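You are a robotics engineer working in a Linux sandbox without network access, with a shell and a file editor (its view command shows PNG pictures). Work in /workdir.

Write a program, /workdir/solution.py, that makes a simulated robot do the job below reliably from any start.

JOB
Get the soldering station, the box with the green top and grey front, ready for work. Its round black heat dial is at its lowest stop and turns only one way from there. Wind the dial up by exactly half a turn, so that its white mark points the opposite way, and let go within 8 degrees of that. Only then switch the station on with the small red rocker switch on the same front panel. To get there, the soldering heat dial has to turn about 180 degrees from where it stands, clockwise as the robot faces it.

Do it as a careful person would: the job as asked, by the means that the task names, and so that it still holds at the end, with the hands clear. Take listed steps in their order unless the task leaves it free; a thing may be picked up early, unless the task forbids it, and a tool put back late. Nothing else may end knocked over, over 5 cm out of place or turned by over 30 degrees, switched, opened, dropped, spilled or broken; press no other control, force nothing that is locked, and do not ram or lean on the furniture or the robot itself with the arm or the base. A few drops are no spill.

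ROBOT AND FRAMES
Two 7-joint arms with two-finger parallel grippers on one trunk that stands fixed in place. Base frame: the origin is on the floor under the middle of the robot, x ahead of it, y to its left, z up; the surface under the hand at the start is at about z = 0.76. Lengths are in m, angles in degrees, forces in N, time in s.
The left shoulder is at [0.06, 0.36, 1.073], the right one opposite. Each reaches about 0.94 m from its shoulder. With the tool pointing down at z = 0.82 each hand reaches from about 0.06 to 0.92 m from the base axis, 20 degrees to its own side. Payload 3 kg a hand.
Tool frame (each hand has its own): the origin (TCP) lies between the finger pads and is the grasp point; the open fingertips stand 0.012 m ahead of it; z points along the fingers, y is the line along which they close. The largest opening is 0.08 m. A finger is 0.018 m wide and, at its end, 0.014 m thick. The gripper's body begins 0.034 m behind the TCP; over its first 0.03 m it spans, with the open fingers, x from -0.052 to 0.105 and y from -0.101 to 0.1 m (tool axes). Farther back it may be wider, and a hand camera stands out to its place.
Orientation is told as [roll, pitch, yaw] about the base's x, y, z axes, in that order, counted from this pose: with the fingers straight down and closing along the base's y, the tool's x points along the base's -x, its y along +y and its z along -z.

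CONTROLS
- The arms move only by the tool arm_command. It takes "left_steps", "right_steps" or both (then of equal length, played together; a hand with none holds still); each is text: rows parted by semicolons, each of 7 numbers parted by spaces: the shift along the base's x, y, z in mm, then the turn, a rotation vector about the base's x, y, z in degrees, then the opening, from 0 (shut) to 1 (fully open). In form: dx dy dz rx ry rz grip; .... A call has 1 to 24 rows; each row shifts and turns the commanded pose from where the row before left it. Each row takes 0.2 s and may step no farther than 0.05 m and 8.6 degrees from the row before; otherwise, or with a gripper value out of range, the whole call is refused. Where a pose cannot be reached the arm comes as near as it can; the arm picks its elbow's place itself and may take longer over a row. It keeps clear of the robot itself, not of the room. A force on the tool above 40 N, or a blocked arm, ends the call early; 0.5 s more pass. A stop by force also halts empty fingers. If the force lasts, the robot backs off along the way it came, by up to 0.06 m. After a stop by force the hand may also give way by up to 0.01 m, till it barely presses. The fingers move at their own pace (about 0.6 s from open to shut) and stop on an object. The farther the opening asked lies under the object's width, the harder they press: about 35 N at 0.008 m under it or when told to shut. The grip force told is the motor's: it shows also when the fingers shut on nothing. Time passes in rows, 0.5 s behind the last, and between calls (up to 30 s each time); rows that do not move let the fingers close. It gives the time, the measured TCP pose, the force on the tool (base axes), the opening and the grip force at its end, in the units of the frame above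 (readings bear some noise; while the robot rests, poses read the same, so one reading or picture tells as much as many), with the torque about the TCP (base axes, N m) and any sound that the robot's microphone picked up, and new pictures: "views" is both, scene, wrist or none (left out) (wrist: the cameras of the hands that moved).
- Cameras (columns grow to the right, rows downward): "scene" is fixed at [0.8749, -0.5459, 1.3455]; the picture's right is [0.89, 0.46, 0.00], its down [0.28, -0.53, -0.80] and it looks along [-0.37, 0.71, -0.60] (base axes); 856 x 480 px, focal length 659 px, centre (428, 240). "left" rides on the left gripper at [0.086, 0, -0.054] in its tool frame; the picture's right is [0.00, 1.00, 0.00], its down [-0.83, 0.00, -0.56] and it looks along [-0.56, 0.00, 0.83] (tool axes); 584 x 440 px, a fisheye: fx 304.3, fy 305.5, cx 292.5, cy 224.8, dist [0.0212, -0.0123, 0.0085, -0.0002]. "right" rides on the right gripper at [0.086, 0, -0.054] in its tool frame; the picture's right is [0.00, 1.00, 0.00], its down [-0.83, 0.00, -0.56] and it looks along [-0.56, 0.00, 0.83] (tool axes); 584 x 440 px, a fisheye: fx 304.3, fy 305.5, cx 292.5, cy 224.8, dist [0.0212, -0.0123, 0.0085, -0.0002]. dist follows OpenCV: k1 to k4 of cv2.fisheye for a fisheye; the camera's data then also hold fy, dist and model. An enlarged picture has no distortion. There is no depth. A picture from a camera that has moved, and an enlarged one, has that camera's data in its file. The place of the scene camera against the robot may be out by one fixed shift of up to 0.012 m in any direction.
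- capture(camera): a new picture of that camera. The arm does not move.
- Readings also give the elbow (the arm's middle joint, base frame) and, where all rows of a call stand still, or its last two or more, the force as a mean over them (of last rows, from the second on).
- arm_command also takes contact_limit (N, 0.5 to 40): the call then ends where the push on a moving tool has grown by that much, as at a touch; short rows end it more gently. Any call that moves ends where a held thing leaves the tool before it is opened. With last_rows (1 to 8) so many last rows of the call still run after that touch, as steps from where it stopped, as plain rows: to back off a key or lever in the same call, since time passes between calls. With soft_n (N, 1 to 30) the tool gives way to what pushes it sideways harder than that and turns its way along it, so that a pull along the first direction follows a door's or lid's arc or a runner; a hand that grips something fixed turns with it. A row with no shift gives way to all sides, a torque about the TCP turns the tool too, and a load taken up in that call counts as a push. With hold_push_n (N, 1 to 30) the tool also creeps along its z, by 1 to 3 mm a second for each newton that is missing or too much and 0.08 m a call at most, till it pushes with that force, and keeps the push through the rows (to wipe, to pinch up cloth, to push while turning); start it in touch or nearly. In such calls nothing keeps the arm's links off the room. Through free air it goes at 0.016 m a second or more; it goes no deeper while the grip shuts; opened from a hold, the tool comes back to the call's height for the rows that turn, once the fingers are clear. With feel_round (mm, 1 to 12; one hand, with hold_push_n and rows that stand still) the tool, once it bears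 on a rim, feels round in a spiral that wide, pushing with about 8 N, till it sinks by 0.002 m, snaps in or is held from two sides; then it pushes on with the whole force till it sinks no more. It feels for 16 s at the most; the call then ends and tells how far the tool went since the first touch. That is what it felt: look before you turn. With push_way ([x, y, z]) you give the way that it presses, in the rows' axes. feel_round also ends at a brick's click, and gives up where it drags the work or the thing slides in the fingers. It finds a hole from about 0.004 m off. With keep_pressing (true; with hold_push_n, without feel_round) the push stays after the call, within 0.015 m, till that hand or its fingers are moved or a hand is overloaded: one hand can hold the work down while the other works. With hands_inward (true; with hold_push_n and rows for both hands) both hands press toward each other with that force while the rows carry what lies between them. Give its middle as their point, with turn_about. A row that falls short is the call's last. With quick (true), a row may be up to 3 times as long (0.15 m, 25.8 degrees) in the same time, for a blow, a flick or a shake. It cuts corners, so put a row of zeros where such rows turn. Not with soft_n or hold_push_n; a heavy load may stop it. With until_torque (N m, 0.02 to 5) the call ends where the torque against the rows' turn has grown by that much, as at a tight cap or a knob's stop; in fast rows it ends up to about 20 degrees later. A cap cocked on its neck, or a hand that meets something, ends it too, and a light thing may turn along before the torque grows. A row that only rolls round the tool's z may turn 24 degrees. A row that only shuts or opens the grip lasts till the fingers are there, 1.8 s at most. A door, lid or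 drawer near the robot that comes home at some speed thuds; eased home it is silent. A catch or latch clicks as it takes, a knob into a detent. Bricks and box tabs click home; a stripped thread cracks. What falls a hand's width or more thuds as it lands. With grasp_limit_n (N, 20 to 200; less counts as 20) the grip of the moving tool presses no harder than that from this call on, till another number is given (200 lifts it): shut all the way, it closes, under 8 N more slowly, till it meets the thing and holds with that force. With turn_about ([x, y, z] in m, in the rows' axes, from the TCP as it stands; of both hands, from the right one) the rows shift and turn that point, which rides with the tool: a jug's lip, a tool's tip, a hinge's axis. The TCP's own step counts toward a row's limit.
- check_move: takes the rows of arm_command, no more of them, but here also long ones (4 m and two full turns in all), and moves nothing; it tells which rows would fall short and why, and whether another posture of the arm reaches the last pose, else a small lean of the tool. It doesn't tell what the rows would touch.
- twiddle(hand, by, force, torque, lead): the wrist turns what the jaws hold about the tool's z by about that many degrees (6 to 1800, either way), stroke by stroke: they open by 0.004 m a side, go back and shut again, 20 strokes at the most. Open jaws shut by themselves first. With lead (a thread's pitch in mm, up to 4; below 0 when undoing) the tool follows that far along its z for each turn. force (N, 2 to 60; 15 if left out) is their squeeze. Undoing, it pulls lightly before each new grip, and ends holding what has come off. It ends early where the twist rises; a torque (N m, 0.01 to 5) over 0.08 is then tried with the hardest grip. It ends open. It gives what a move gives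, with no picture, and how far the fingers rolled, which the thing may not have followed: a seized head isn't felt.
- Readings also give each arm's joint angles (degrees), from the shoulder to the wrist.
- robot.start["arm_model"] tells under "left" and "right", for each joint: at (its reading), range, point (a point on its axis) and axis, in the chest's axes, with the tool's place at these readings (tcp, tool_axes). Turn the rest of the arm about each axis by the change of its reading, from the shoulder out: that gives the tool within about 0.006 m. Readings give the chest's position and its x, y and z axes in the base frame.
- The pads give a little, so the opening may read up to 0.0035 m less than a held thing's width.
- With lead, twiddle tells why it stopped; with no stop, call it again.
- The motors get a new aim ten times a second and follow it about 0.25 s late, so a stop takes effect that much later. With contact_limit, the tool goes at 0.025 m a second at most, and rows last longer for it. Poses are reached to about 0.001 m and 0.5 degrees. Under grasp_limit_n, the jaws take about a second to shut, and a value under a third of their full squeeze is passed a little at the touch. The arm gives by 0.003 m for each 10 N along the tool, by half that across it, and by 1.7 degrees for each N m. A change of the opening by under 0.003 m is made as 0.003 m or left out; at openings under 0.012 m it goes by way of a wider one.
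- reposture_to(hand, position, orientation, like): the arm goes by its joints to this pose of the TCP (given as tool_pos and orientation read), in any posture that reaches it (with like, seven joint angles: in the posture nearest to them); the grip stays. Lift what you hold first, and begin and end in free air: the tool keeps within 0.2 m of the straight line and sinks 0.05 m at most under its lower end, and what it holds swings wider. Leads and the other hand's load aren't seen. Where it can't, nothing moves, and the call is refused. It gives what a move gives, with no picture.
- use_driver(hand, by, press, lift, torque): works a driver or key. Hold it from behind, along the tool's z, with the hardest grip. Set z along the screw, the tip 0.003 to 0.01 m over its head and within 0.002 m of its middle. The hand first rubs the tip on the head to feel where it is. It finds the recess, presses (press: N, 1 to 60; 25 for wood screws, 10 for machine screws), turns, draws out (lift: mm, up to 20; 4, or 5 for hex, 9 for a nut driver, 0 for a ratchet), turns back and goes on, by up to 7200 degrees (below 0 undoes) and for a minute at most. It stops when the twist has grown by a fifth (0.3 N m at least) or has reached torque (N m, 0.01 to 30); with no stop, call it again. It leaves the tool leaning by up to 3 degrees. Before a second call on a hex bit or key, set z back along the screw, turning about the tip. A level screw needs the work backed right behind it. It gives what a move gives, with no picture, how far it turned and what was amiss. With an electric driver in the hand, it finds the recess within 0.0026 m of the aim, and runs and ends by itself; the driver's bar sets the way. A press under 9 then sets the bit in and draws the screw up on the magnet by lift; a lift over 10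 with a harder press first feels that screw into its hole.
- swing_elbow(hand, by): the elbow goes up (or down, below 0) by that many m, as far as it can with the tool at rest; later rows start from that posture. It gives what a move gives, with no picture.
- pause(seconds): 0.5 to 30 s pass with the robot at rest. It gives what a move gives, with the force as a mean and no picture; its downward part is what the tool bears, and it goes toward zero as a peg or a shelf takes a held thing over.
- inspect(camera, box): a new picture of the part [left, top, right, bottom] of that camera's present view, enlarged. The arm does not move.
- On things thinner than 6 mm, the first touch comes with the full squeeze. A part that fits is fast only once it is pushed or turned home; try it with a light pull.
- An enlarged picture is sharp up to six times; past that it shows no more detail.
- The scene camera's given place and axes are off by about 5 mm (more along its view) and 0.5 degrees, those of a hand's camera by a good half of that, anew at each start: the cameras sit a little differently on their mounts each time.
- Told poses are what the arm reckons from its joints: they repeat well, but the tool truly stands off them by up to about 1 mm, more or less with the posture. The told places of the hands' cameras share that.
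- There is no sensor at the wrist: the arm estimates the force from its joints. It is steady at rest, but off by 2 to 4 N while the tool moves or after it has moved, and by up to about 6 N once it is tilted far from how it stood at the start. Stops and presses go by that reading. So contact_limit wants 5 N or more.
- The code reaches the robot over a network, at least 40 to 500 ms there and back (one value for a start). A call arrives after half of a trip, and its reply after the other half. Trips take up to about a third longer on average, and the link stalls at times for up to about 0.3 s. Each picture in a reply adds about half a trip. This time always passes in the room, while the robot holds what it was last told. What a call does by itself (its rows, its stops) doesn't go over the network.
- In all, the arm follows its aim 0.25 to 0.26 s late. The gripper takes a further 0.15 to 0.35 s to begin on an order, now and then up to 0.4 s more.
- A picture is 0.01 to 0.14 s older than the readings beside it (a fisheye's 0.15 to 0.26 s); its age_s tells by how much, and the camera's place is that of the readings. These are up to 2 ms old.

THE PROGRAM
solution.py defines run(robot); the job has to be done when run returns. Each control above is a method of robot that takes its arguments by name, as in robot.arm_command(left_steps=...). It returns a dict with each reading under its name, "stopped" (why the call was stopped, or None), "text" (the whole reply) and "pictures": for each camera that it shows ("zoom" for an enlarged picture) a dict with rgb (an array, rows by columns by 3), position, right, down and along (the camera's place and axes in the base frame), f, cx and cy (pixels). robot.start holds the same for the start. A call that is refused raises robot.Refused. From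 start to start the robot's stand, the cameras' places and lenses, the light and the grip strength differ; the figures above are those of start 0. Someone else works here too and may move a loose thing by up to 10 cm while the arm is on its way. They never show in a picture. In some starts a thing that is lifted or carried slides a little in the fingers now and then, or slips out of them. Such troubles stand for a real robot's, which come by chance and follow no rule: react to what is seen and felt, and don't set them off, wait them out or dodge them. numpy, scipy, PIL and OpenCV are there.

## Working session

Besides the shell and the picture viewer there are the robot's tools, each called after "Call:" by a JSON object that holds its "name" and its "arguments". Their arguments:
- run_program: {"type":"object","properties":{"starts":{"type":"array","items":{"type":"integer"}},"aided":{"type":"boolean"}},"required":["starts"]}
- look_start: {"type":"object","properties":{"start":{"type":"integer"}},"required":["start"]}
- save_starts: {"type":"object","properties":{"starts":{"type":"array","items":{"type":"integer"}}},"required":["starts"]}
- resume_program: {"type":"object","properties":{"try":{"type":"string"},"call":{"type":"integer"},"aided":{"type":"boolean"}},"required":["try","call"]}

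Start 0 reads:
t: 0.0
left_tool_pos: [0.6219, 0.2695, 0.9754]
left_orientation: [0.0, 0.0, -0.1]
left_ft_force: [0.0, 0.0, 0.0]
left_torque: [0.0, 0.0, 0.0]
left_gripper_width: 0.08
left_grasp_force: 0.1
left_joint angles: [4.6, 10.0, 4.6, 120.6, -1.0, 49.4, 9.8]
left_elbow: [0.195, 0.3422, 1.3699]
right_tool_pos: [0.6139, -0.3032, 0.9841]
right_orientation: [0.0, 0.0, 0.0]
right_ft_force: [0.0, 0.0, 0.0]
right_torque: [0.0, 0.0, 0.0]
right_gripper_width: 0.08
right_grasp_force: 0.1
right_joint angles: [4.8, 7.4, 1.1, 122.8, -0.2, 49.9, 6.0]
right_elbow: [0.1822, -0.3479, 1.376]
chest position: [-0.0001, 0.0001, 1.073]
chest axes: [[1.0, 0.0, 0.0], [0.0, 1.0, 0.0], [0.0, 0.0, 1.0]]
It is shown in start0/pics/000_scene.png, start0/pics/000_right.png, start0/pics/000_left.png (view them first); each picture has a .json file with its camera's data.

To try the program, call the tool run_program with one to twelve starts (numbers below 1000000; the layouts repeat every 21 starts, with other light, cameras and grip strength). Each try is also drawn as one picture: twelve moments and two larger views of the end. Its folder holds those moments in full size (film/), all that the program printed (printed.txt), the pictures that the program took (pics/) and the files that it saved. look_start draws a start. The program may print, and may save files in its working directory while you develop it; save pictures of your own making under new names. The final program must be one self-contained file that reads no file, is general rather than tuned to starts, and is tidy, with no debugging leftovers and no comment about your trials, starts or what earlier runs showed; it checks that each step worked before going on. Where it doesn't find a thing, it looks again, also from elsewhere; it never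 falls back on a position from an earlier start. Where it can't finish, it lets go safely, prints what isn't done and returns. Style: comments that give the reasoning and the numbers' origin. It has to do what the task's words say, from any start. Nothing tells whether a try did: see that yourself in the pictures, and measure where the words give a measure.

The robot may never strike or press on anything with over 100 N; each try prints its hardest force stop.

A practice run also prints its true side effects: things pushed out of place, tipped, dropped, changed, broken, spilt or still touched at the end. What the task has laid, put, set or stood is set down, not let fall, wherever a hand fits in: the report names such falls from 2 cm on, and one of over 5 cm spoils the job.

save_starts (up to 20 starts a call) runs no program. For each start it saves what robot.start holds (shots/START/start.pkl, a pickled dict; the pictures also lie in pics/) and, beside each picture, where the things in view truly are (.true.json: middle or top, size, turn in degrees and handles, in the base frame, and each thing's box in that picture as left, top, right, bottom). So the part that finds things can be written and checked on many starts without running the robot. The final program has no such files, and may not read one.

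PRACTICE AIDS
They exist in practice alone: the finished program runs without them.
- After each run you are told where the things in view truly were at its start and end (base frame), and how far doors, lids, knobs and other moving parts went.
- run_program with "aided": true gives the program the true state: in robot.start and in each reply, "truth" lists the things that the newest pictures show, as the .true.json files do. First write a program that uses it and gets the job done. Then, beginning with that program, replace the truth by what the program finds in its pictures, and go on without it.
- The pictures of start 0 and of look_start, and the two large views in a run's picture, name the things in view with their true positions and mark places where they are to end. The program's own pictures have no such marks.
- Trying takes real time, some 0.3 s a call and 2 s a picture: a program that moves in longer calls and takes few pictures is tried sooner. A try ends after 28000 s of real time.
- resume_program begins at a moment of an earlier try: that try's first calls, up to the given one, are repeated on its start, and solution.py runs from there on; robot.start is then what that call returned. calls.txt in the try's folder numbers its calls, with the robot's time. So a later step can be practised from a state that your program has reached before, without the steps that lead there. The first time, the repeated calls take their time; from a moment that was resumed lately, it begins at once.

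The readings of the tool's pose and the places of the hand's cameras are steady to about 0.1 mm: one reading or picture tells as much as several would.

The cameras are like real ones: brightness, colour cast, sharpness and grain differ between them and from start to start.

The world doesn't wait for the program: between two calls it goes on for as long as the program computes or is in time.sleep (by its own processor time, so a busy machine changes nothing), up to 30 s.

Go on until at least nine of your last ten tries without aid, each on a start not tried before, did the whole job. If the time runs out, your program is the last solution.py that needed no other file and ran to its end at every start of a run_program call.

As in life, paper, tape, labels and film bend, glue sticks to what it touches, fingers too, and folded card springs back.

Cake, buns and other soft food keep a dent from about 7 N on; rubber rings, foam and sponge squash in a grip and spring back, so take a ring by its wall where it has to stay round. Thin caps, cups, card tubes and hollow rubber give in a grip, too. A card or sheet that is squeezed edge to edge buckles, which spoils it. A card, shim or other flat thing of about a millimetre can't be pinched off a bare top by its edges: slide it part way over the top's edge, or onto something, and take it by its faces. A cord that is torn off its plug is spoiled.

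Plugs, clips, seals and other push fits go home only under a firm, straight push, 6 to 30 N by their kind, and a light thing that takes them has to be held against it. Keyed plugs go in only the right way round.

```bash
cd /workdir; ls -laR . | head -50; cat start0/pics/*.json; nproc; python3 -c "import cv2, scipy, numpy; print(cv2.__version__, scipy.__version__, numpy.__version__)"
```

```text
.:
total 16
drwxr-xr-x  4 agent agent 4096 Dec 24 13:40 .
drwxr-xr-x 22 root  root  4096 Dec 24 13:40 ..
drwxr-xr-x  2 agent agent 4096 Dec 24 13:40 pics
drwxr-xr-x  3 agent agent 4096 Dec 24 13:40 start0

./pics:
total 8
drwxr-xr-x 2 agent agent 4096 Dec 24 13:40 .
drwxr-xr-x 4 agent agent 4096 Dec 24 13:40 ..

./start0:
total 12
drwxr-xr-x 3 agent agent 4096 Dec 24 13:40 .
drwxr-xr-x 4 agent agent 4096 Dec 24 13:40 ..
drwxr-xr-x 2 agent agent 4096 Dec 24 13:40 pics

./start0/pics:
total 1524
drwxr-xr-x 2 agent agent   4096 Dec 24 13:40 .
drwxr-xr-x 3 agent agent   4096 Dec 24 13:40 ..
-rw-r--r-- 1 agent agent    273 Jan  1  1970 000_left.json
-rw-r--r-- 1 agent agent 408554 Jan  1  1970 000_left.png
-rw-r--r-- 1 agent agent    275 Jan  1  1970 000_right.json
-rw-r--r-- 1 agent agent 379198 Jan  1  1970 000_right.png
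-rw-r--r-- 1 agent agent    197 Jan  1  1970 000_scene.json
-rw-r--r-- 1 agent agent 748492 Jan  1  1970 000_scene.png
{"position": [0.536, 0.2692, 1.0292], "right": [0.0024, 1.0, -0.0003], "down": [0.8275, -0.0019, 0.5614], "along": [0.5614, -0.0016, -0.8275], "f": 304.3, "cx": 292.5, "cy": 224.8, "fy": 305.5, "dist": [0.0212, -0.0123, 0.0085, -0.0002], "model": "fisheye", "age_s": 0.175}{"position": [0.5278, -0.3031, 1.0381], "right": [0.0011, 1.0, -0.0001], "down": [0.8277, -0.0008, 0.5611], "along": [0.5611, -0.0007, -0.8277], "f": 304.3, "cx": 292.5, "cy": 224.8, "fy": 305.5, "dist": [0.0212, -0.0123, 0.0085, -0.0002], "model": "fisheye", "age_s": 0.196}{"position": [0.8749, -0.5459, 1.3455], "right": [0.8873, 0.4612, 0.0], "down": [0.2752, -0.5294, -0.8025], "along": [-0.3701, 0.712, -0.5967], "f": 659.4, "cx": 428.0, "cy": 240.0, "age_s": 0.054}2
4.12.0 1.16.1 2.3.5
```

View /workdir/start0/pics/000_scene.png

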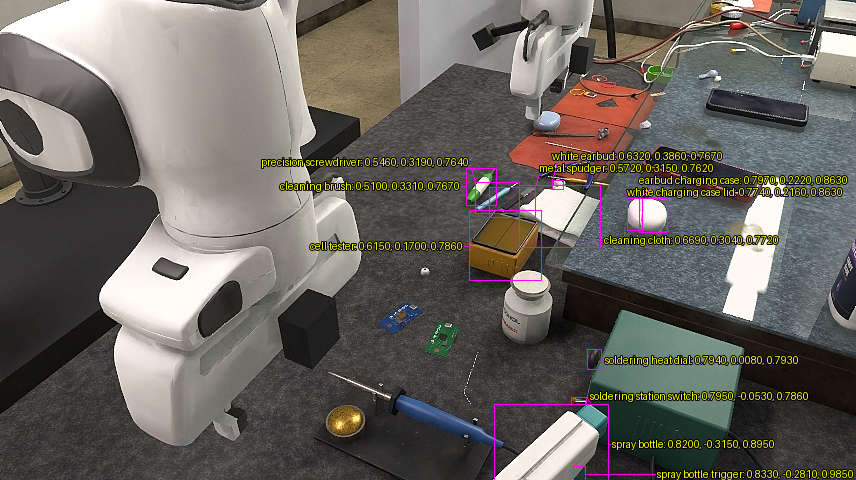

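View /workdir/start0/pics/000_right.png

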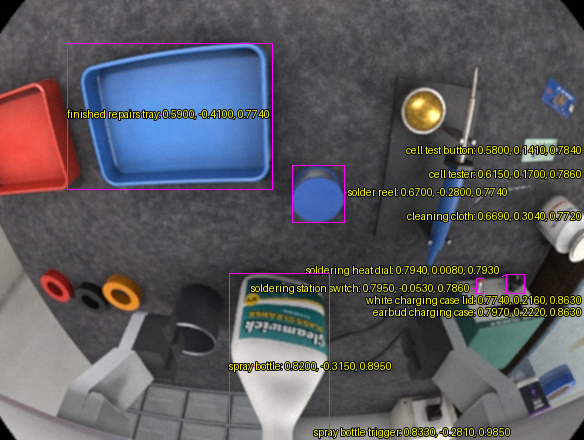

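View /workdir/start0/pics/000_left.png

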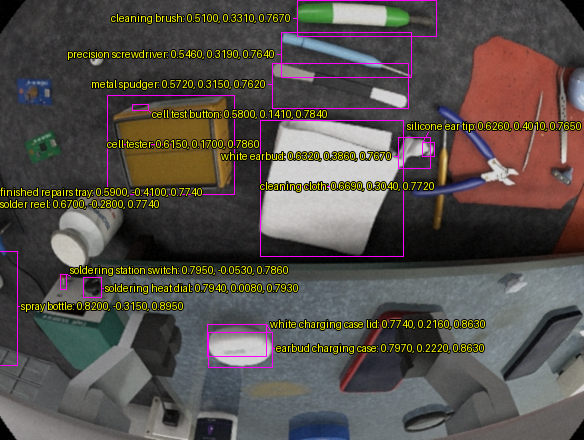

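Call:
{"name": "save_starts", "arguments": {"starts": [0,1,2,3,4,5,6,7,8,9,10,11,12,13,14,15,16,17,18,19]}}

```text
shots/0: start.pkl, pics/000_scene.true.json, pics/000_right.true.json, pics/000_left.true.json
shots/1: start.pkl, pics/000_scene.true.json, pics/000_right.true.json, pics/000_left.true.json
shots/2: start.pkl, pics/000_scene.true.json, pics/000_right.true.json, pics/000_left.true.json
shots/3: start.pkl, pics/000_scene.true.json, pics/000_right.true.json, pics/000_left.true.json
shots/4: start.pkl, pics/000_scene.true.json, pics/000_right.true.json, pics/000_left.true.json
shots/5: start.pkl, pics/000_scene.true.json, pics/000_right.true.json, pics/000_left.true.json
shots/6: start.pkl, pics/000_scene.true.json, pics/000_right.true.json, pics/000_left.true.json
shots/7: start.pkl, pics/000_scene.true.json, pics/000_right.true.json, pics/000_left.true.json
shots/8: start.pkl, pics/000_scene.true.json, pics/000_right.true.json, pics/000_left.true.json
shots/9: start.pkl, pics/000_scene.true.json, pics/000_right.true.json, pics/000_left.true.json
shots/10: start.pkl, pics/000_scene.true.json, pics/000_right.true.json, pics/000_left.true.json
shots/11: start.pkl, pics/000_scene.true.json, pics/000_right.true.json, pics/000_left.true.json
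shots/12: start.pkl, pics/000_scene.true.json, pics/000_right.true.json, pics/000_left.true.json
shots/13: start.pkl, pics/000_scene.true.json, pics/000_right.true.json, pics/000_left.true.json
shots/14: start.pkl, pics/000_scene.true.json, pics/000_right.true.json, pics/000_left.true.json
shots/15: start.pkl, pics/000_scene.true.json, pics/000_right.true.json, pics/000_left.true.json
shots/16: start.pkl, pics/000_scene.true.json, pics/000_right.true.json, pics/000_left.true.json
shots/17: start.pkl, pics/000_scene.true.json, pics/000_right.true.json, pics/000_left.true.json
shots/18: start.pkl, pics/000_scene.true.json, pics/000_right.true.json, pics/000_left.true.json
shots/19: start.pkl, pics/000_scene.true.json, pics/000_right.true.json, pics/000_left.true.json
```

```bash
cd /workdir; ls shots/0 shots/0/pics; cat shots/0/pics/000_scene.true.json; echo; python3 -c "
import pickle
d=pickle.load(open('shots/0/start.pkl','rb'))
for k,v in d.items():
    if k=='pictures':
        for c,p in v.items(): print(c,{a:(b if a!='rgb' else b.shape) for a,b in p.items()})
    else: print(k,repr(v))
"
```

```text
shots/0:
pics
start.pkl

shots/0/pics:
000_left.json
000_left.png
000_left.true.json
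000_right.json
000_right.png
000_right.true.json
000_scene.json
000_scene.png
000_scene.true.json
{"time_s": 0.0, "things": [{"name": "soldering heat dial", "centre": [0.794, 0.008, 0.793], "handles": [[0.791, 0.008, 0.793]], "moves": "turns", "axis": [1.0, 0.0, 0.0], "pivot": [0.805, 0.008, 0.793], "now": 0.0, "shut_open": [0.0, 270.0], "box": [587, 349, 601, 369]}, {"name": "soldering station switch", "centre": [0.795, -0.053, 0.786], "handles": [[0.79, -0.053, 0.784]], "moves": "turns", "axis": [0.0, 1.0, 0.0], "pivot": [0.805, -0.053, 0.791], "now": -24.0, "shut_open": [-24.0, 24.0], "box": [571, 397, 586, 404]}, {"name": "white charging case lid", "centre": [0.774, 0.216, 0.863], "handles": [[0.767, 0.214, 0.859]], "moves": "turns", "axis": [-0.24, 0.97, 0.0], "pivot": [0.782, 0.218, 0.876], "now": -0.0, "shut_open": [0.0, 105.0], "box": [627, 198, 642, 230]}, {"name": "cleaning cloth", "centre": [0.669, 0.304, 0.772], "corners": [[0.742, 0.341, 0.775], [0.611, 0.359, 0.772], [0.601, 0.266, 0.778], [0.711, 0.239, 0.776]], "top_z": 0.791, "own_corners": [[0.633, 0.37, 0.763], [0.628, 0.364, 0.769], [0.611, 0.359, 0.772], [0.633, 0.37, 0.78]], "lies_open": 0.28, "box": [519, 185, 600, 247]}, {"name": "earbud charging case", "centre": [0.797, 0.222, 0.863], "size": [0.06, 0.026, 0.032], "yaw": 104.0, "tilt": 90, "foot_top_z": [0.85, 0.876], "box": [639, 198, 667, 232]}, {"name": "cell tester", "centre": [0.615, 0.17, 0.786], "size": [0.09, 0.07, 0.052], "yaw": -90.0, "tilt": 0, "foot_top_z": [0.76, 0.812], "box": [469, 210, 541, 280]}, {"name": "solder reel", "centre": [0.67, -0.28, 0.774], "size": [0.048, 0.048, 0.028], "yaw": -90.0, "tilt": 0, "foot_top_z": [0.76, 0.788]}, {"name": "spray bottle trigger", "centre": [0.833, -0.281, 0.985], "handles": [[0.835, -0.274,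 0.98]], "moves": "turns", "axis": [-0.94, 0.34, 0.0], "pivot": [0.831, -0.284, 1.008], "now": -0.0, "shut_open": [0.0, 20.0], "box": [573, 466, 585, 480]}, {"name": "metal spudger", "centre": [0.572, 0.315, 0.762], "size": [0.121, 0.012, 0.004], "yaw": -102.0, "tilt": 0, "foot_top_z": [0.76, 0.764], "box": [489, 187, 535, 217]}, {"name": "precision screwdriver", "centre": [0.546, 0.319, 0.764], "size": [0.114, 0.009, 0.008], "yaw": 76.0, "tilt": 0, "foot_top_z": [0.76, 0.768], "box": [475, 182, 519, 213]}, {"name": "cell test button", "centre": [0.58, 0.141, 0.784], "handles": [[0.579, 0.141, 0.784]], "moves": "slides", "axis": [1.0, 0.0, 0.0], "now": -0.0, "shut_open": [0.0, 0.002]}, {"name": "white earbud", "centre": [0.632, 0.386, 0.767], "size": [0.034, 0.022, 0.018], "yaw": 162.0, "tilt": 137, "foot_top_z": [0.753, 0.782], "box": [552, 180, 563, 189]}, {"name": "cleaning brush", "centre": [0.51, 0.331, 0.767], "size": [0.112, 0.017, 0.015], "yaw": -88.0, "tilt": 0, "foot_top_z": [0.76, 0.775], "box": [466, 168, 496, 205]}, {"name": "finished repairs tray", "centre": [0.59, -0.41, 0.774], "size": [0.17, 0.12, 0.028], "yaw": -90.0, "tilt": 0, "foot_top_z": [0.76, 0.788]}, {"name": "spray bottle", "centre": [0.82, -0.315, 0.895], "size": [0.111, 0.058, 0.27], "yaw": -110.0, "tilt": 0, "foot_top_z": [0.76, 1.03], "box": [494, 404, 608, 480]}, {"name": "silicone ear tip", "centre": [0.626, 0.401, 0.765], "size": [0.012, 0.01, 0.012], "yaw": 162.0, "tilt": 137, "foot_top_z": [0.757, 0.773]}]}
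stopped None
text 't: 0.0\nleft_tool_pos: [0.6219, 0.2695, 0.9754]\nleft_orientation: [0.0, 0.0, -0.1]\nleft_ft_force: [0.0, 0.0, 0.0]\nleft_torque: [0.0, 0.0, 0.0]\nleft_gripper_width: 0.08\nleft_grasp_force: 0.1\nleft_joint angles: [4.6, 10.0, 4.6, 120.6, -1.0, 49.4, 9.8]\nleft_elbow: [0.195, 0.3422, 1.3699]\nright_tool_pos: [0.6139, -0.3032, 0.9841]\nright_orientation: [0.0, 0.0, 0.0]\nright_ft_force: [0.0, 0.0, 0.0]\nright_torque: [0.0, 0.0, 0.0]\nright_gripper_width: 0.08\nright_grasp_force: 0.1\nright_joint angles: [4.8, 7.4, 1.1, 122.8, -0.2, 49.9, 6.0]\nright_elbow: [0.1822, -0.3479, 1.376]\nchest position: [-0.0001, 0.0001, 1.073]\nchest axes: [[1.0, 0.0, 0.0], [0.0, 1.0, 0.0], [0.0, 0.0, 1.0]]'
t 0.0
left_tool_pos [0.6219, 0.2695, 0.9754]
left_orientation [0.0, 0.0, -0.1]
left_ft_force [0.0, 0.0, 0.0]
left_torque [0.0, 0.0, 0.0]
left_gripper_width 0.08
left_grasp_force 0.1
left_joint angles [4.6, 10.0, 4.6, 120.6, -1.0, 49.4, 9.8]
left_elbow [0.195, 0.3422, 1.3699]
right_tool_pos [0.6139, -0.3032, 0.9841]
right_orientation [0.0, 0.0, 0.0]
right_ft_force [0.0, 0.0, 0.0]
right_torque [0.0, 0.0, 0.0]
right_gripper_width 0.08
right_grasp_force 0.1
right_joint angles [4.8, 7.4, 1.1, 122.8, -0.2, 49.9, 6.0]
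right_elbow [0.1822, -0.3479, 1.376]
chest position [-0.0001, 0.0001, 1.073]
chest axes [[1.0, 0.0, 0.0], [0.0, 1.0, 0.0], [0.0, 0.0, 1.0]]
scene {'position': array([ 0.8749, -0.5459,  1.3455]), 'right': array([0.8873, 0.4612, 0.    ]), 'down': array([ 0.2752, -0.5294, -0.8025]), 'along': array([-0.3701,  0.712 , -0.5967]), 'f': 659.4, 'cx': 428.0, 'cy': 240.0, 'age_s': 0.054, 'rgb': (480, 856, 3)}
right {'position': array([ 0.5278, -0.3031,  1.0381]), 'right': array([ 1.1e-03,  1.0e+00, -1.0e-04]), 'down': array([ 8.277e-01, -8.000e-04,  5.611e-01]), 'along': array([ 5.611e-01, -7.000e-04, -8.277e-01]), 'f': 304.3, 'cx': 292.5, 'cy': 224.8, 'fy': 305.5, 'dist': array([ 0.0212, -0.0123,  0.0085, -0.0002]), 'model': 'fisheye', 'age_s': 0.196, 'rgb': (440, 584, 3)}
left {'position': array([0.536 , 0.2692, 1.0292]), 'right': array([ 2.4e-03,  1.0e+00, -3.0e-04]), 'down': array([ 0.8275, -0.0019,  0.5614]), 'along': array([ 0.5614, -0.0016, -0.8275]), 'f': 304.3, 'cx': 292.5, 'cy': 224.8, 'fy': 305.5, 'dist': array([ 0.0212, -0.0123,  0.0085, -0.0002]), 'model': 'fisheye', 'age_s': 0.175, 'rgb': (440, 584, 3)}
arm_model {'left': {'at': [4.64, 10.01, 4.62, 120.64, -1.02, 49.4, 9.8], 'range': [[-164.0, 164.0], [-99.0, 99.0], [-164.0, 164.0], [6.0, 174.0], [-164.0, 164.0], [-33.0, 179.0], [-209.0, 119.0]], 'point': [[0.06, 0.36, 0.0], [0.06, 0.36, 0.0], [0.1148, 0.3556, 0.3112], [0.1949, 0.3424, 0.2969], [0.5353, 0.2847, 0.1095], [0.5353, 0.2847, 0.1095], [0.6219, 0.2696, 0.0025]], 'axis': [[0.0, 0.0, -1.0], [0.0808, 0.9967, 0.0], [-0.1733, 0.0141, -0.9848], [0.1597, 0.9871, -0.014], [-0.7479, 0.1302, 0.651], [0.1711, 0.9853, -0.0005], [0.0003, 0.0005, 1.0]], 'slides': [False, False, False, False, False, False, False], 'tcp': [0.6219, 0.2695, -0.0975], 'tool_axes': [[-1.0, 0.0009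, 0.0003], [0.0009, 1.0, -0.0005], [-0.0003, -0.0005, -1.0]]}, 'right': {'at': [4.76, 7.37, 1.1, 122.8, -0.22, 49.88, 5.96], 'range': [[-164.0, 164.0], [-99.0, 99.0], [-164.0, 164.0], [6.0, 174.0], [-164.0, 164.0], [-33.0, 179.0], [-209.0, 119.0]], 'point': [[0.06, -0.36, 0.0], [0.06, -0.36, 0.0], [0.1004, -0.3566, 0.3134], [0.1818, -0.3483, 0.3028], [0.5266, -0.3125, 0.1182], [0.5266, -0.3125, 0.1182], [0.614, -0.3033, 0.0111]], 'axis': [[0.0, 0.0, 1.0], [-0.0829, 0.9966, 0.0], [0.1278, 0.0106, 0.9917], [-0.102, 0.9948, 0.0025], [0.76, 0.0795, -0.645], [-0.1044, 0.9945, -0.0004], [-0.0007, -0.0005, -1.0]], 'slides': [False, False, False, False, False, False, False], 'tcp': [0.6139, -0.3034, -0.0889], 'tool_axes': [[-1.0, -0.0005, 0.0007], [-0.0005, 1.0, -0.0005], [-0.0007, -0.0005, -1.0]]}}
```

```bash
cd /workdir; python3 -c "
import pickle,json
from PIL import Image
for s in range(20):
    d=pickle.load(open(f'shots/{s}/start.pkl','rb'))
    T={}
    for c in ['scene','left','right']:
        for t in json.load(open(f'shots/{s}/pics/000_{c}.true.json'))['things']: T.setdefault(t['name'],t)
    a=T.get('soldering heat dial');b=T.get('soldering station switch')
    print(s,d['left_tool_pos'],d['right_tool_pos'],d['chest position'],d['pictures']['scene']['position'])
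    print('   ',a and (a['pivot'],a['axis'],a['now'],a['shut_open']),b and (b['pivot'],b['axis'],b['now']), T.get('spray bottle',{}).get('centre'))
for k in range(4):
    W=Image.new('RGB',(856*2,480*3))
    for i in range(6):
        s=k*6+i
        if s<20:
            d=pickle.load(open(f'shots/{s}/start.pkl','rb'))
            W.paste(Image.fromarray(d['pictures']['scene']['rgb']),((i%2)*856,(i//2)*480))
    W.save(f'/tmp/m{k}.png')
"
```

```text
0 [0.6219, 0.2695, 0.9754] [0.6139, -0.3032, 0.9841] [-0.0001, 0.0001, 1.073] [ 0.8749 -0.5459  1.3455]
    ([0.805, 0.008, 0.793], [1.0, 0.0, 0.0], 0.0, [0.0, 270.0]) ([0.805, -0.053, 0.791], [0.0, 1.0, 0.0], -24.0) [0.82, -0.315, 0.895]
1 [0.5584, 0.26, 1.0293] [0.5813, -0.1766, 0.9515] [0.0, -0.0001, 1.0729] [0.7845 0.4637 1.4285]
    ([0.805, 0.058, 0.793], [1.0, 0.0, 0.0], 0.0, [0.0, 270.0]) ([0.805, -0.003, 0.791], [0.0, 1.0, 0.0], -24.0) [0.82, -0.265, 0.895]
2 [0.5134, 0.2269, 0.9766] [0.4714, -0.247, 1.021] [0.0, 0.0001, 1.073] [ 0.866  -0.531   1.4237]
    ([0.855, 0.008, 0.793], [1.0, 0.0, 0.0], 0.0, [0.0, 270.0]) ([0.855, -0.053, 0.791], [0.0, 1.0, 0.0], -24.0) None
3 [0.5763, 0.2349, 1.0158] [0.4743, -0.2599, 0.9558] [-0.0, 0.0001, 1.0729] [0.8383 0.5745 1.266 ]
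    ([0.805, 0.008, 0.793], [1.0, 0.0, 0.0], 0.0, [0.0, 270.0]) ([0.805, -0.053, 0.791], [0.0, 1.0, 0.0], -24.0) None
4 [0.5628, 0.2618, 0.9936] [0.5039, -0.2389, 0.9863] [-0.0001, -0.0, 1.073] [ 0.8983 -0.3755  1.4468]
    ([0.805, 0.058, 0.793], [1.0, 0.0, 0.0], 0.0, [0.0, 270.0]) ([0.805, -0.003, 0.791], [0.0, 1.0, 0.0], -24.0) None
5 [0.5728, 0.2196, 1.0193] [0.4929, -0.198, 0.9877] [0.0, -0.0, 1.0729] [0.8499 0.5885 1.2855]
    ([0.855, 0.008, 0.793], [1.0, 0.0, 0.0], 0.0, [0.0, 270.0]) ([0.855, -0.053, 0.791], [0.0, 1.0, 0.0], -24.0) None
6 [0.5912, 0.2356, 1.0192] [0.4757, -0.276, 0.9716] [0.0, 0.0001, 1.0732] [ 0.7992 -0.5807  1.3438]
    ([0.805, 0.008, 0.793], [1.0, 0.0, 0.0], 0.0, [0.0, 270.0]) ([0.805, -0.053, 0.791], [0.0, 1.0, 0.0], -24.0) None
7 [0.5177, 0.2306, 0.9654] [0.5913, -0.1638, 0.9762] [0.0001, 0.0, 1.073] [0.8785 0.3392 1.4533]
    ([0.805, 0.058, 0.793], [1.0, 0.0, 0.0], 0.0, [0.0, 270.0]) ([0.805, -0.003, 0.791], [0.0, 1.0, 0.0], -24.0) [0.82, -0.265, 0.895]
8 [0.582, 0.1743, 1.0002] [0.6118, -0.3201, 0.9825] [-0.0, -0.0, 1.073] [0.8221 0.4186 1.3654]
    ([0.805, -0.042, 0.793], [1.0, 0.0, 0.0], 0.0, [0.0, 270.0]) ([0.805, -0.103, 0.791], [0.0, 1.0, 0.0], -24.0) [0.82, -0.365, 0.895]
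9 [0.6579, 0.2162, 0.9574] [0.6033, -0.2206, 0.9858] [-0.0, 0.0, 1.073] [ 0.8209 -0.3394  1.4639]
    ([0.805, 0.008, 0.793], [1.0, 0.0, 0.0], 0.0, [0.0, 270.0]) ([0.805, -0.053, 0.791], [0.0, 1.0, 0.0], -24.0) None
10 [0.5126, 0.2474, 0.9856] [0.5238, -0.1789, 0.9539] [0.0, -0.0, 1.0731] [0.83   0.4737 1.3863]
    ([0.805, 0.058, 0.793], [1.0, 0.0, 0.0], 0.0, [0.0, 270.0]) ([0.805, -0.003, 0.791], [0.0, 1.0, 0.0], -24.0) None
11 [0.4814, 0.2434, 1.0129] [0.5363, -0.2914, 0.9467] [-0.0002, 0.0001, 1.0729] [0.6746 0.5682 1.4113]
    ([0.855, 0.008, 0.793], [1.0, 0.0, 0.0], 0.0, [0.0, 270.0]) ([0.855, -0.053, 0.791], [0.0, 1.0, 0.0], -24.0) [0.87, -0.315, 0.895]
12 [0.5352, 0.2094, 0.9696] [0.6022, -0.3202, 1.0239] [0.0, 0.0002, 1.073] [0.8584 0.489  1.3183]
    ([0.805, 0.008, 0.793], [1.0, 0.0, 0.0], 0.0, [0.0, 270.0]) ([0.805, -0.053, 0.791], [0.0, 1.0, 0.0], -24.0) [0.82, -0.315, 0.895]
13 [0.5215, 0.2684, 1.0024] [0.5878, -0.2442, 1.0242] [0.0001, -0.0001, 1.0729] [0.8609 0.4583 1.4223]
    ([0.805, 0.058, 0.793], [1.0, 0.0, 0.0], 0.0, [0.0, 270.0]) ([0.805, -0.003, 0.791], [0.0, 1.0, 0.0], -24.0) [0.82, -0.265, 0.895]
14 [0.5501, 0.2108, 1.0425] [0.489, -0.2192, 0.9452] [0.0001, 0.0001, 1.0731] [ 0.7394 -0.5948  1.2488]
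    ([0.805, -0.042, 0.793], [1.0, 0.0, 0.0], 0.0, [0.0, 270.0]) ([0.805, -0.103, 0.791], [0.0, 1.0, 0.0], -24.0) None
15 [0.5896, 0.2698, 0.982] [0.4863, -0.2098, 1.0497] [0.0001, -0.0, 1.073] [ 0.8462 -0.5099  1.3555]
    ([0.805, 0.058, 0.793], [1.0, 0.0, 0.0], 0.0, [0.0, 270.0]) ([0.805, -0.003, 0.791], [0.0, 1.0, 0.0], -24.0) None
16 [0.5716, 0.2048, 0.9696] [0.5696, -0.2919, 0.9728] [-0.0, -0.0001, 1.073] [ 0.9619 -0.8229  1.6162]
    ([0.905, -0.042, 0.793], [1.0, 0.0, 0.0], 0.0, [0.0, 270.0]) ([0.905, -0.103, 0.791], [0.0, 1.0, 0.0], -24.0) None
17 [0.6329, 0.2966, 0.9824] [0.6088, -0.2093, 1.0426] [0.0002, -0.0001, 1.073] [ 0.9566 -0.2705  1.496 ]
    ([0.855, 0.008, 0.793], [1.0, 0.0, 0.0], 0.0, [0.0, 270.0]) ([0.855, -0.053, 0.791], [0.0, 1.0, 0.0], -24.0) None
18 [0.488, 0.1856, 0.9464] [0.5409, -0.2964, 0.9559] [0.0001, -0.0, 1.0729] [0.7815 0.4714 1.4132]
    ([0.855, 0.008, 0.793], [1.0, 0.0, 0.0], 0.0, [0.0, 270.0]) ([0.855, -0.053, 0.791], [0.0, 1.0, 0.0], -24.0) None
19 [0.6534, 0.1951, 1.0147] [0.5906, -0.2397, 0.9789] [-0.0, -0.0, 1.073] [ 0.9346 -0.3795  1.4194]
    ([0.855, 0.008, 0.793], [1.0, 0.0, 0.0], 0.0, [0.0, 270.0]) ([0.855, -0.053, 0.791], [0.0, 1.0, 0.0], -24.0) None
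```

View /tmp/m0.png

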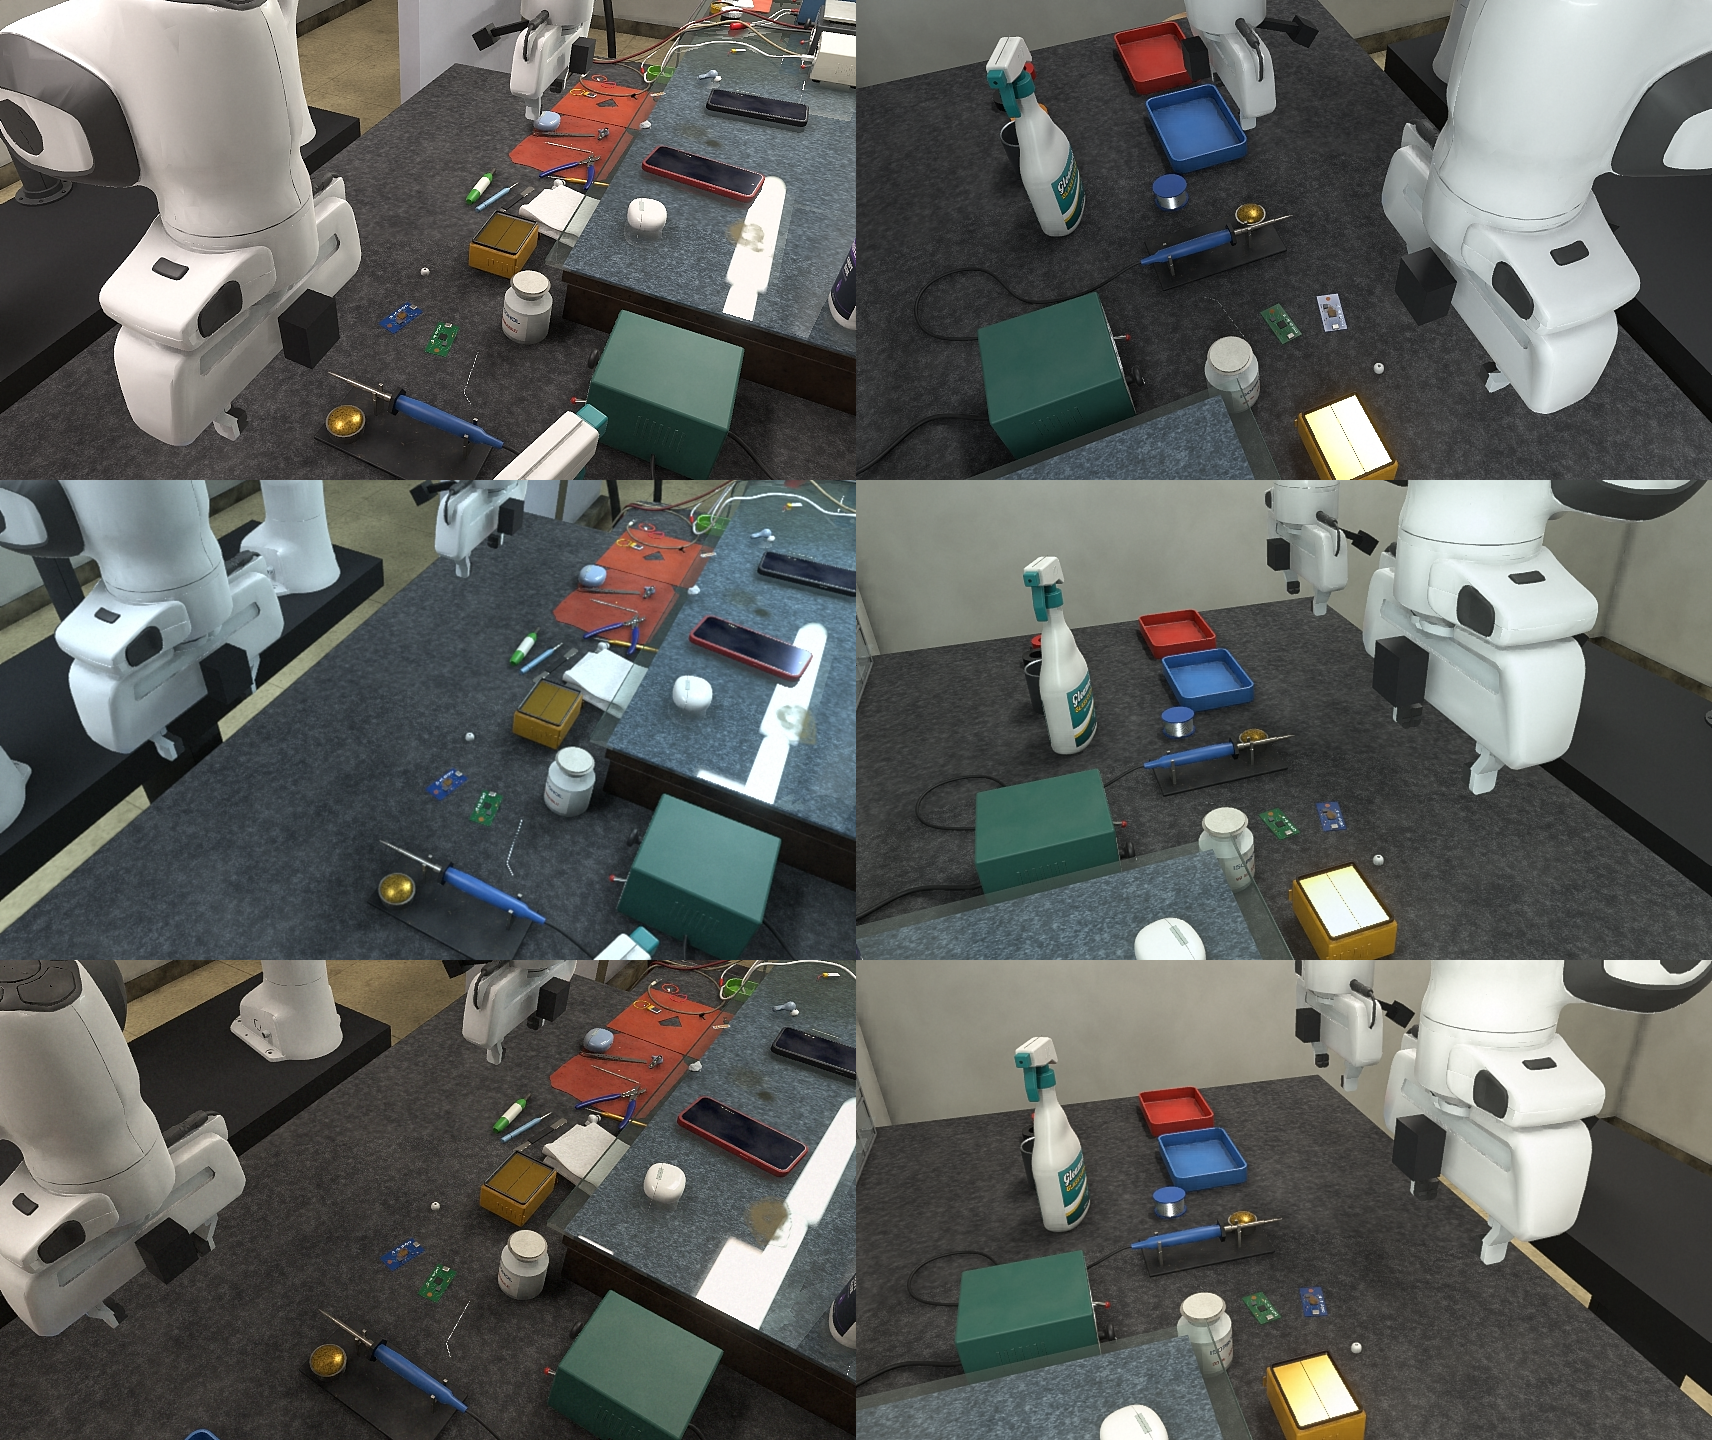

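View /tmp/m1.png

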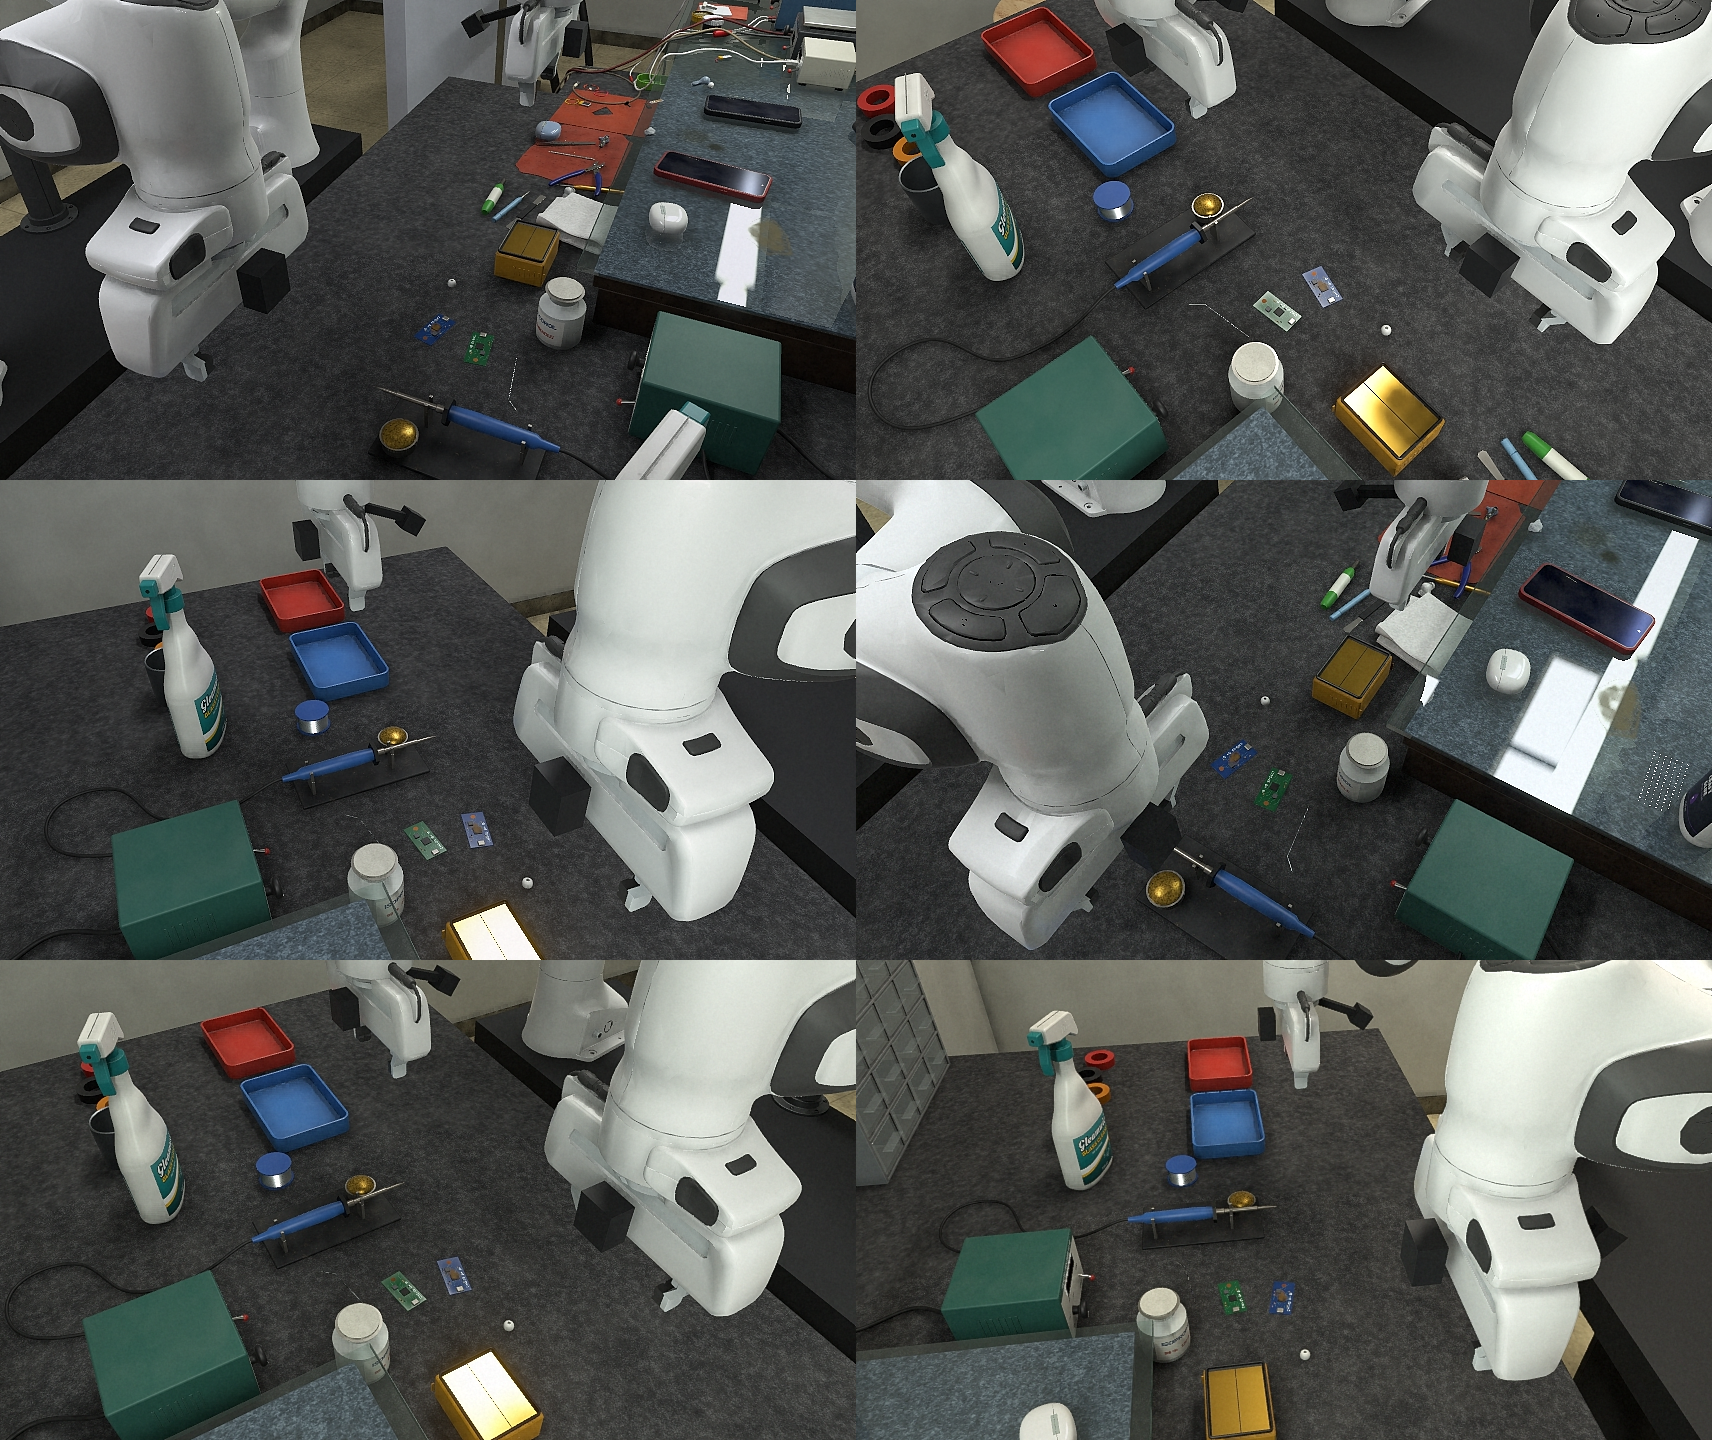

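View /tmp/m2.png

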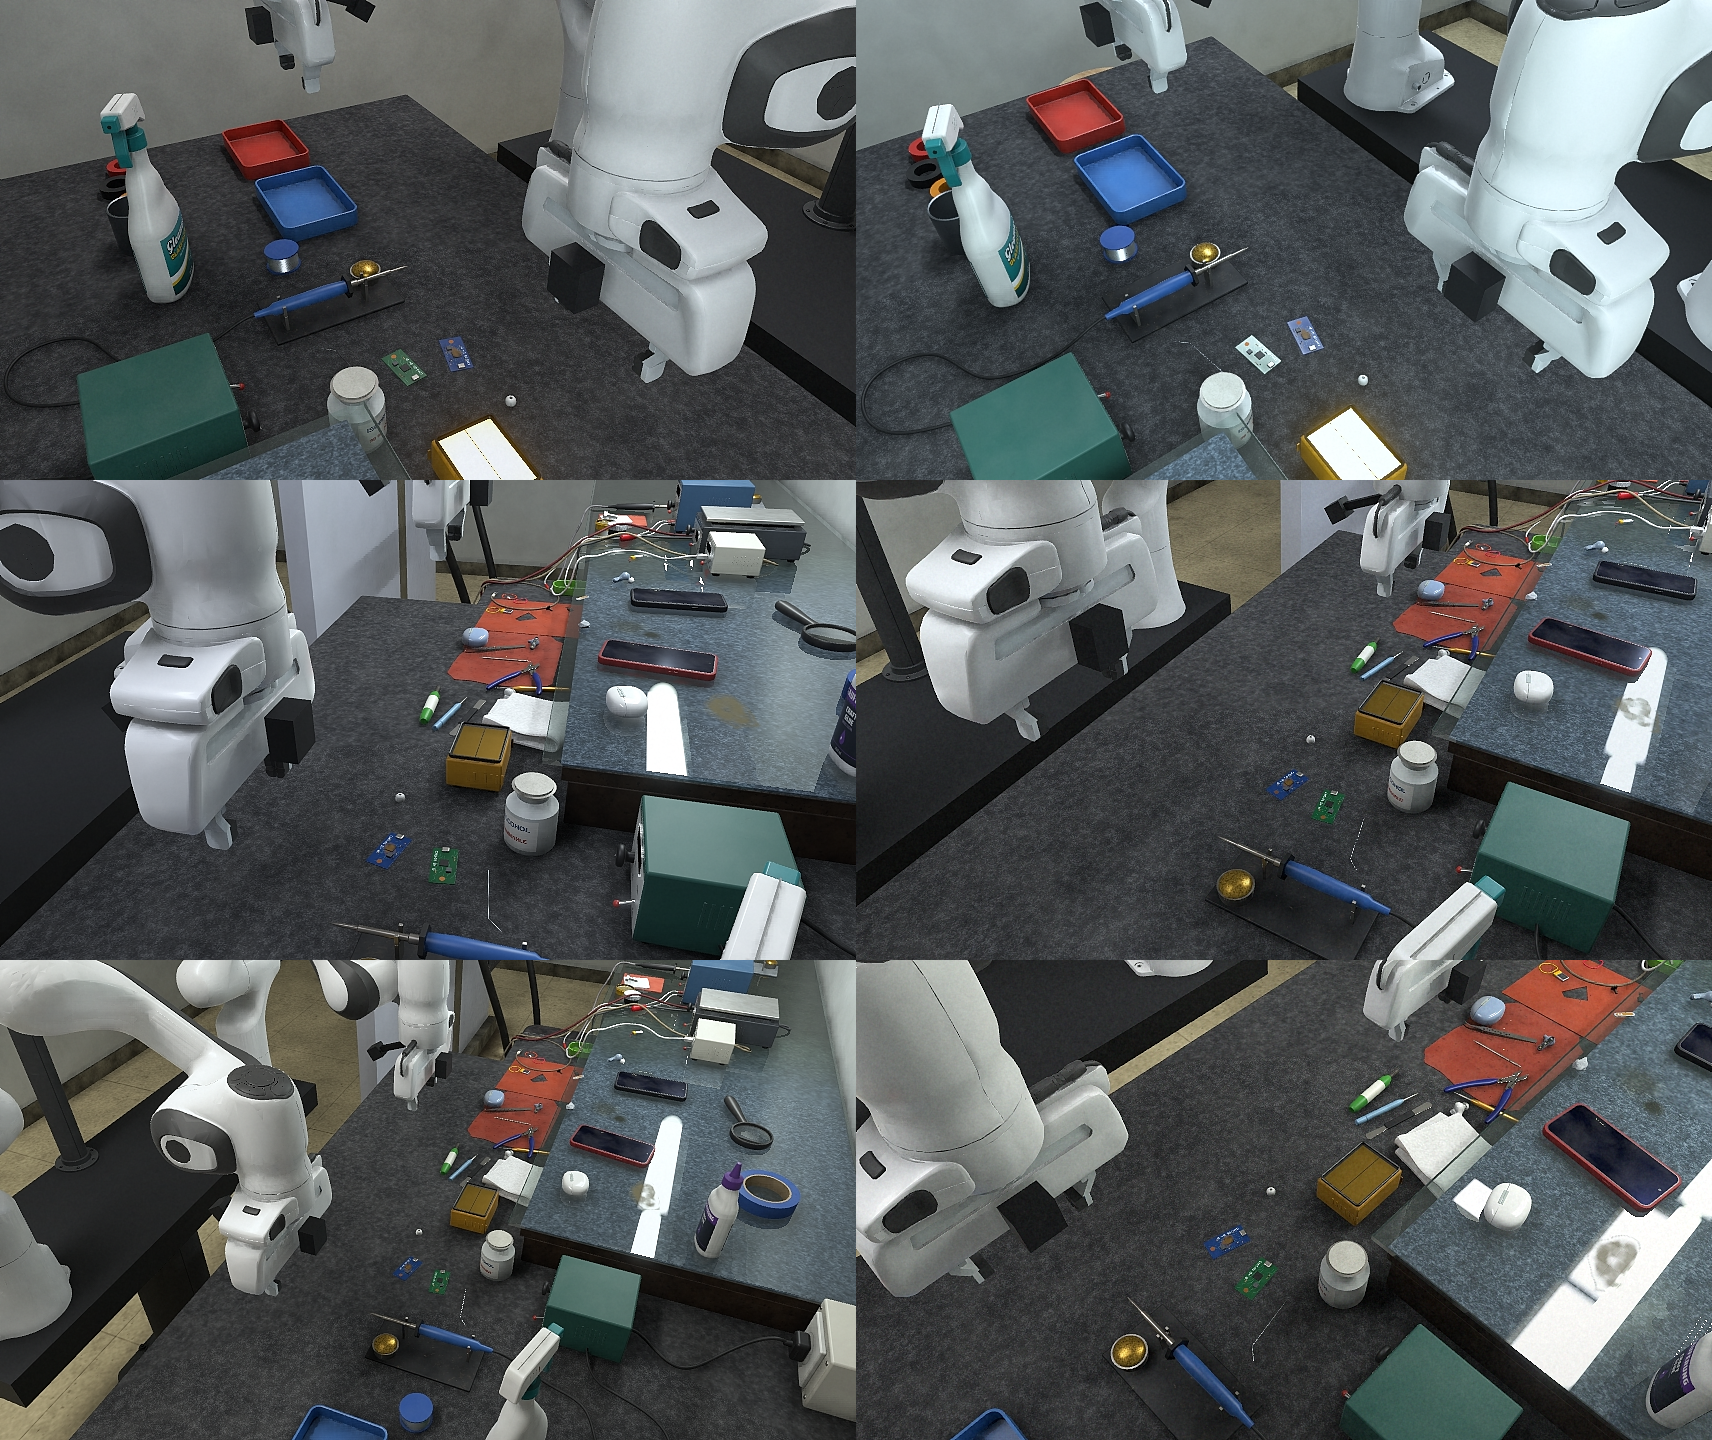

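Call:
{"name": "save_starts", "arguments": {"starts": [20]}}

```text
shots/20: start.pkl, pics/000_scene.true.json, pics/000_right.true.json, pics/000_left.true.json
```

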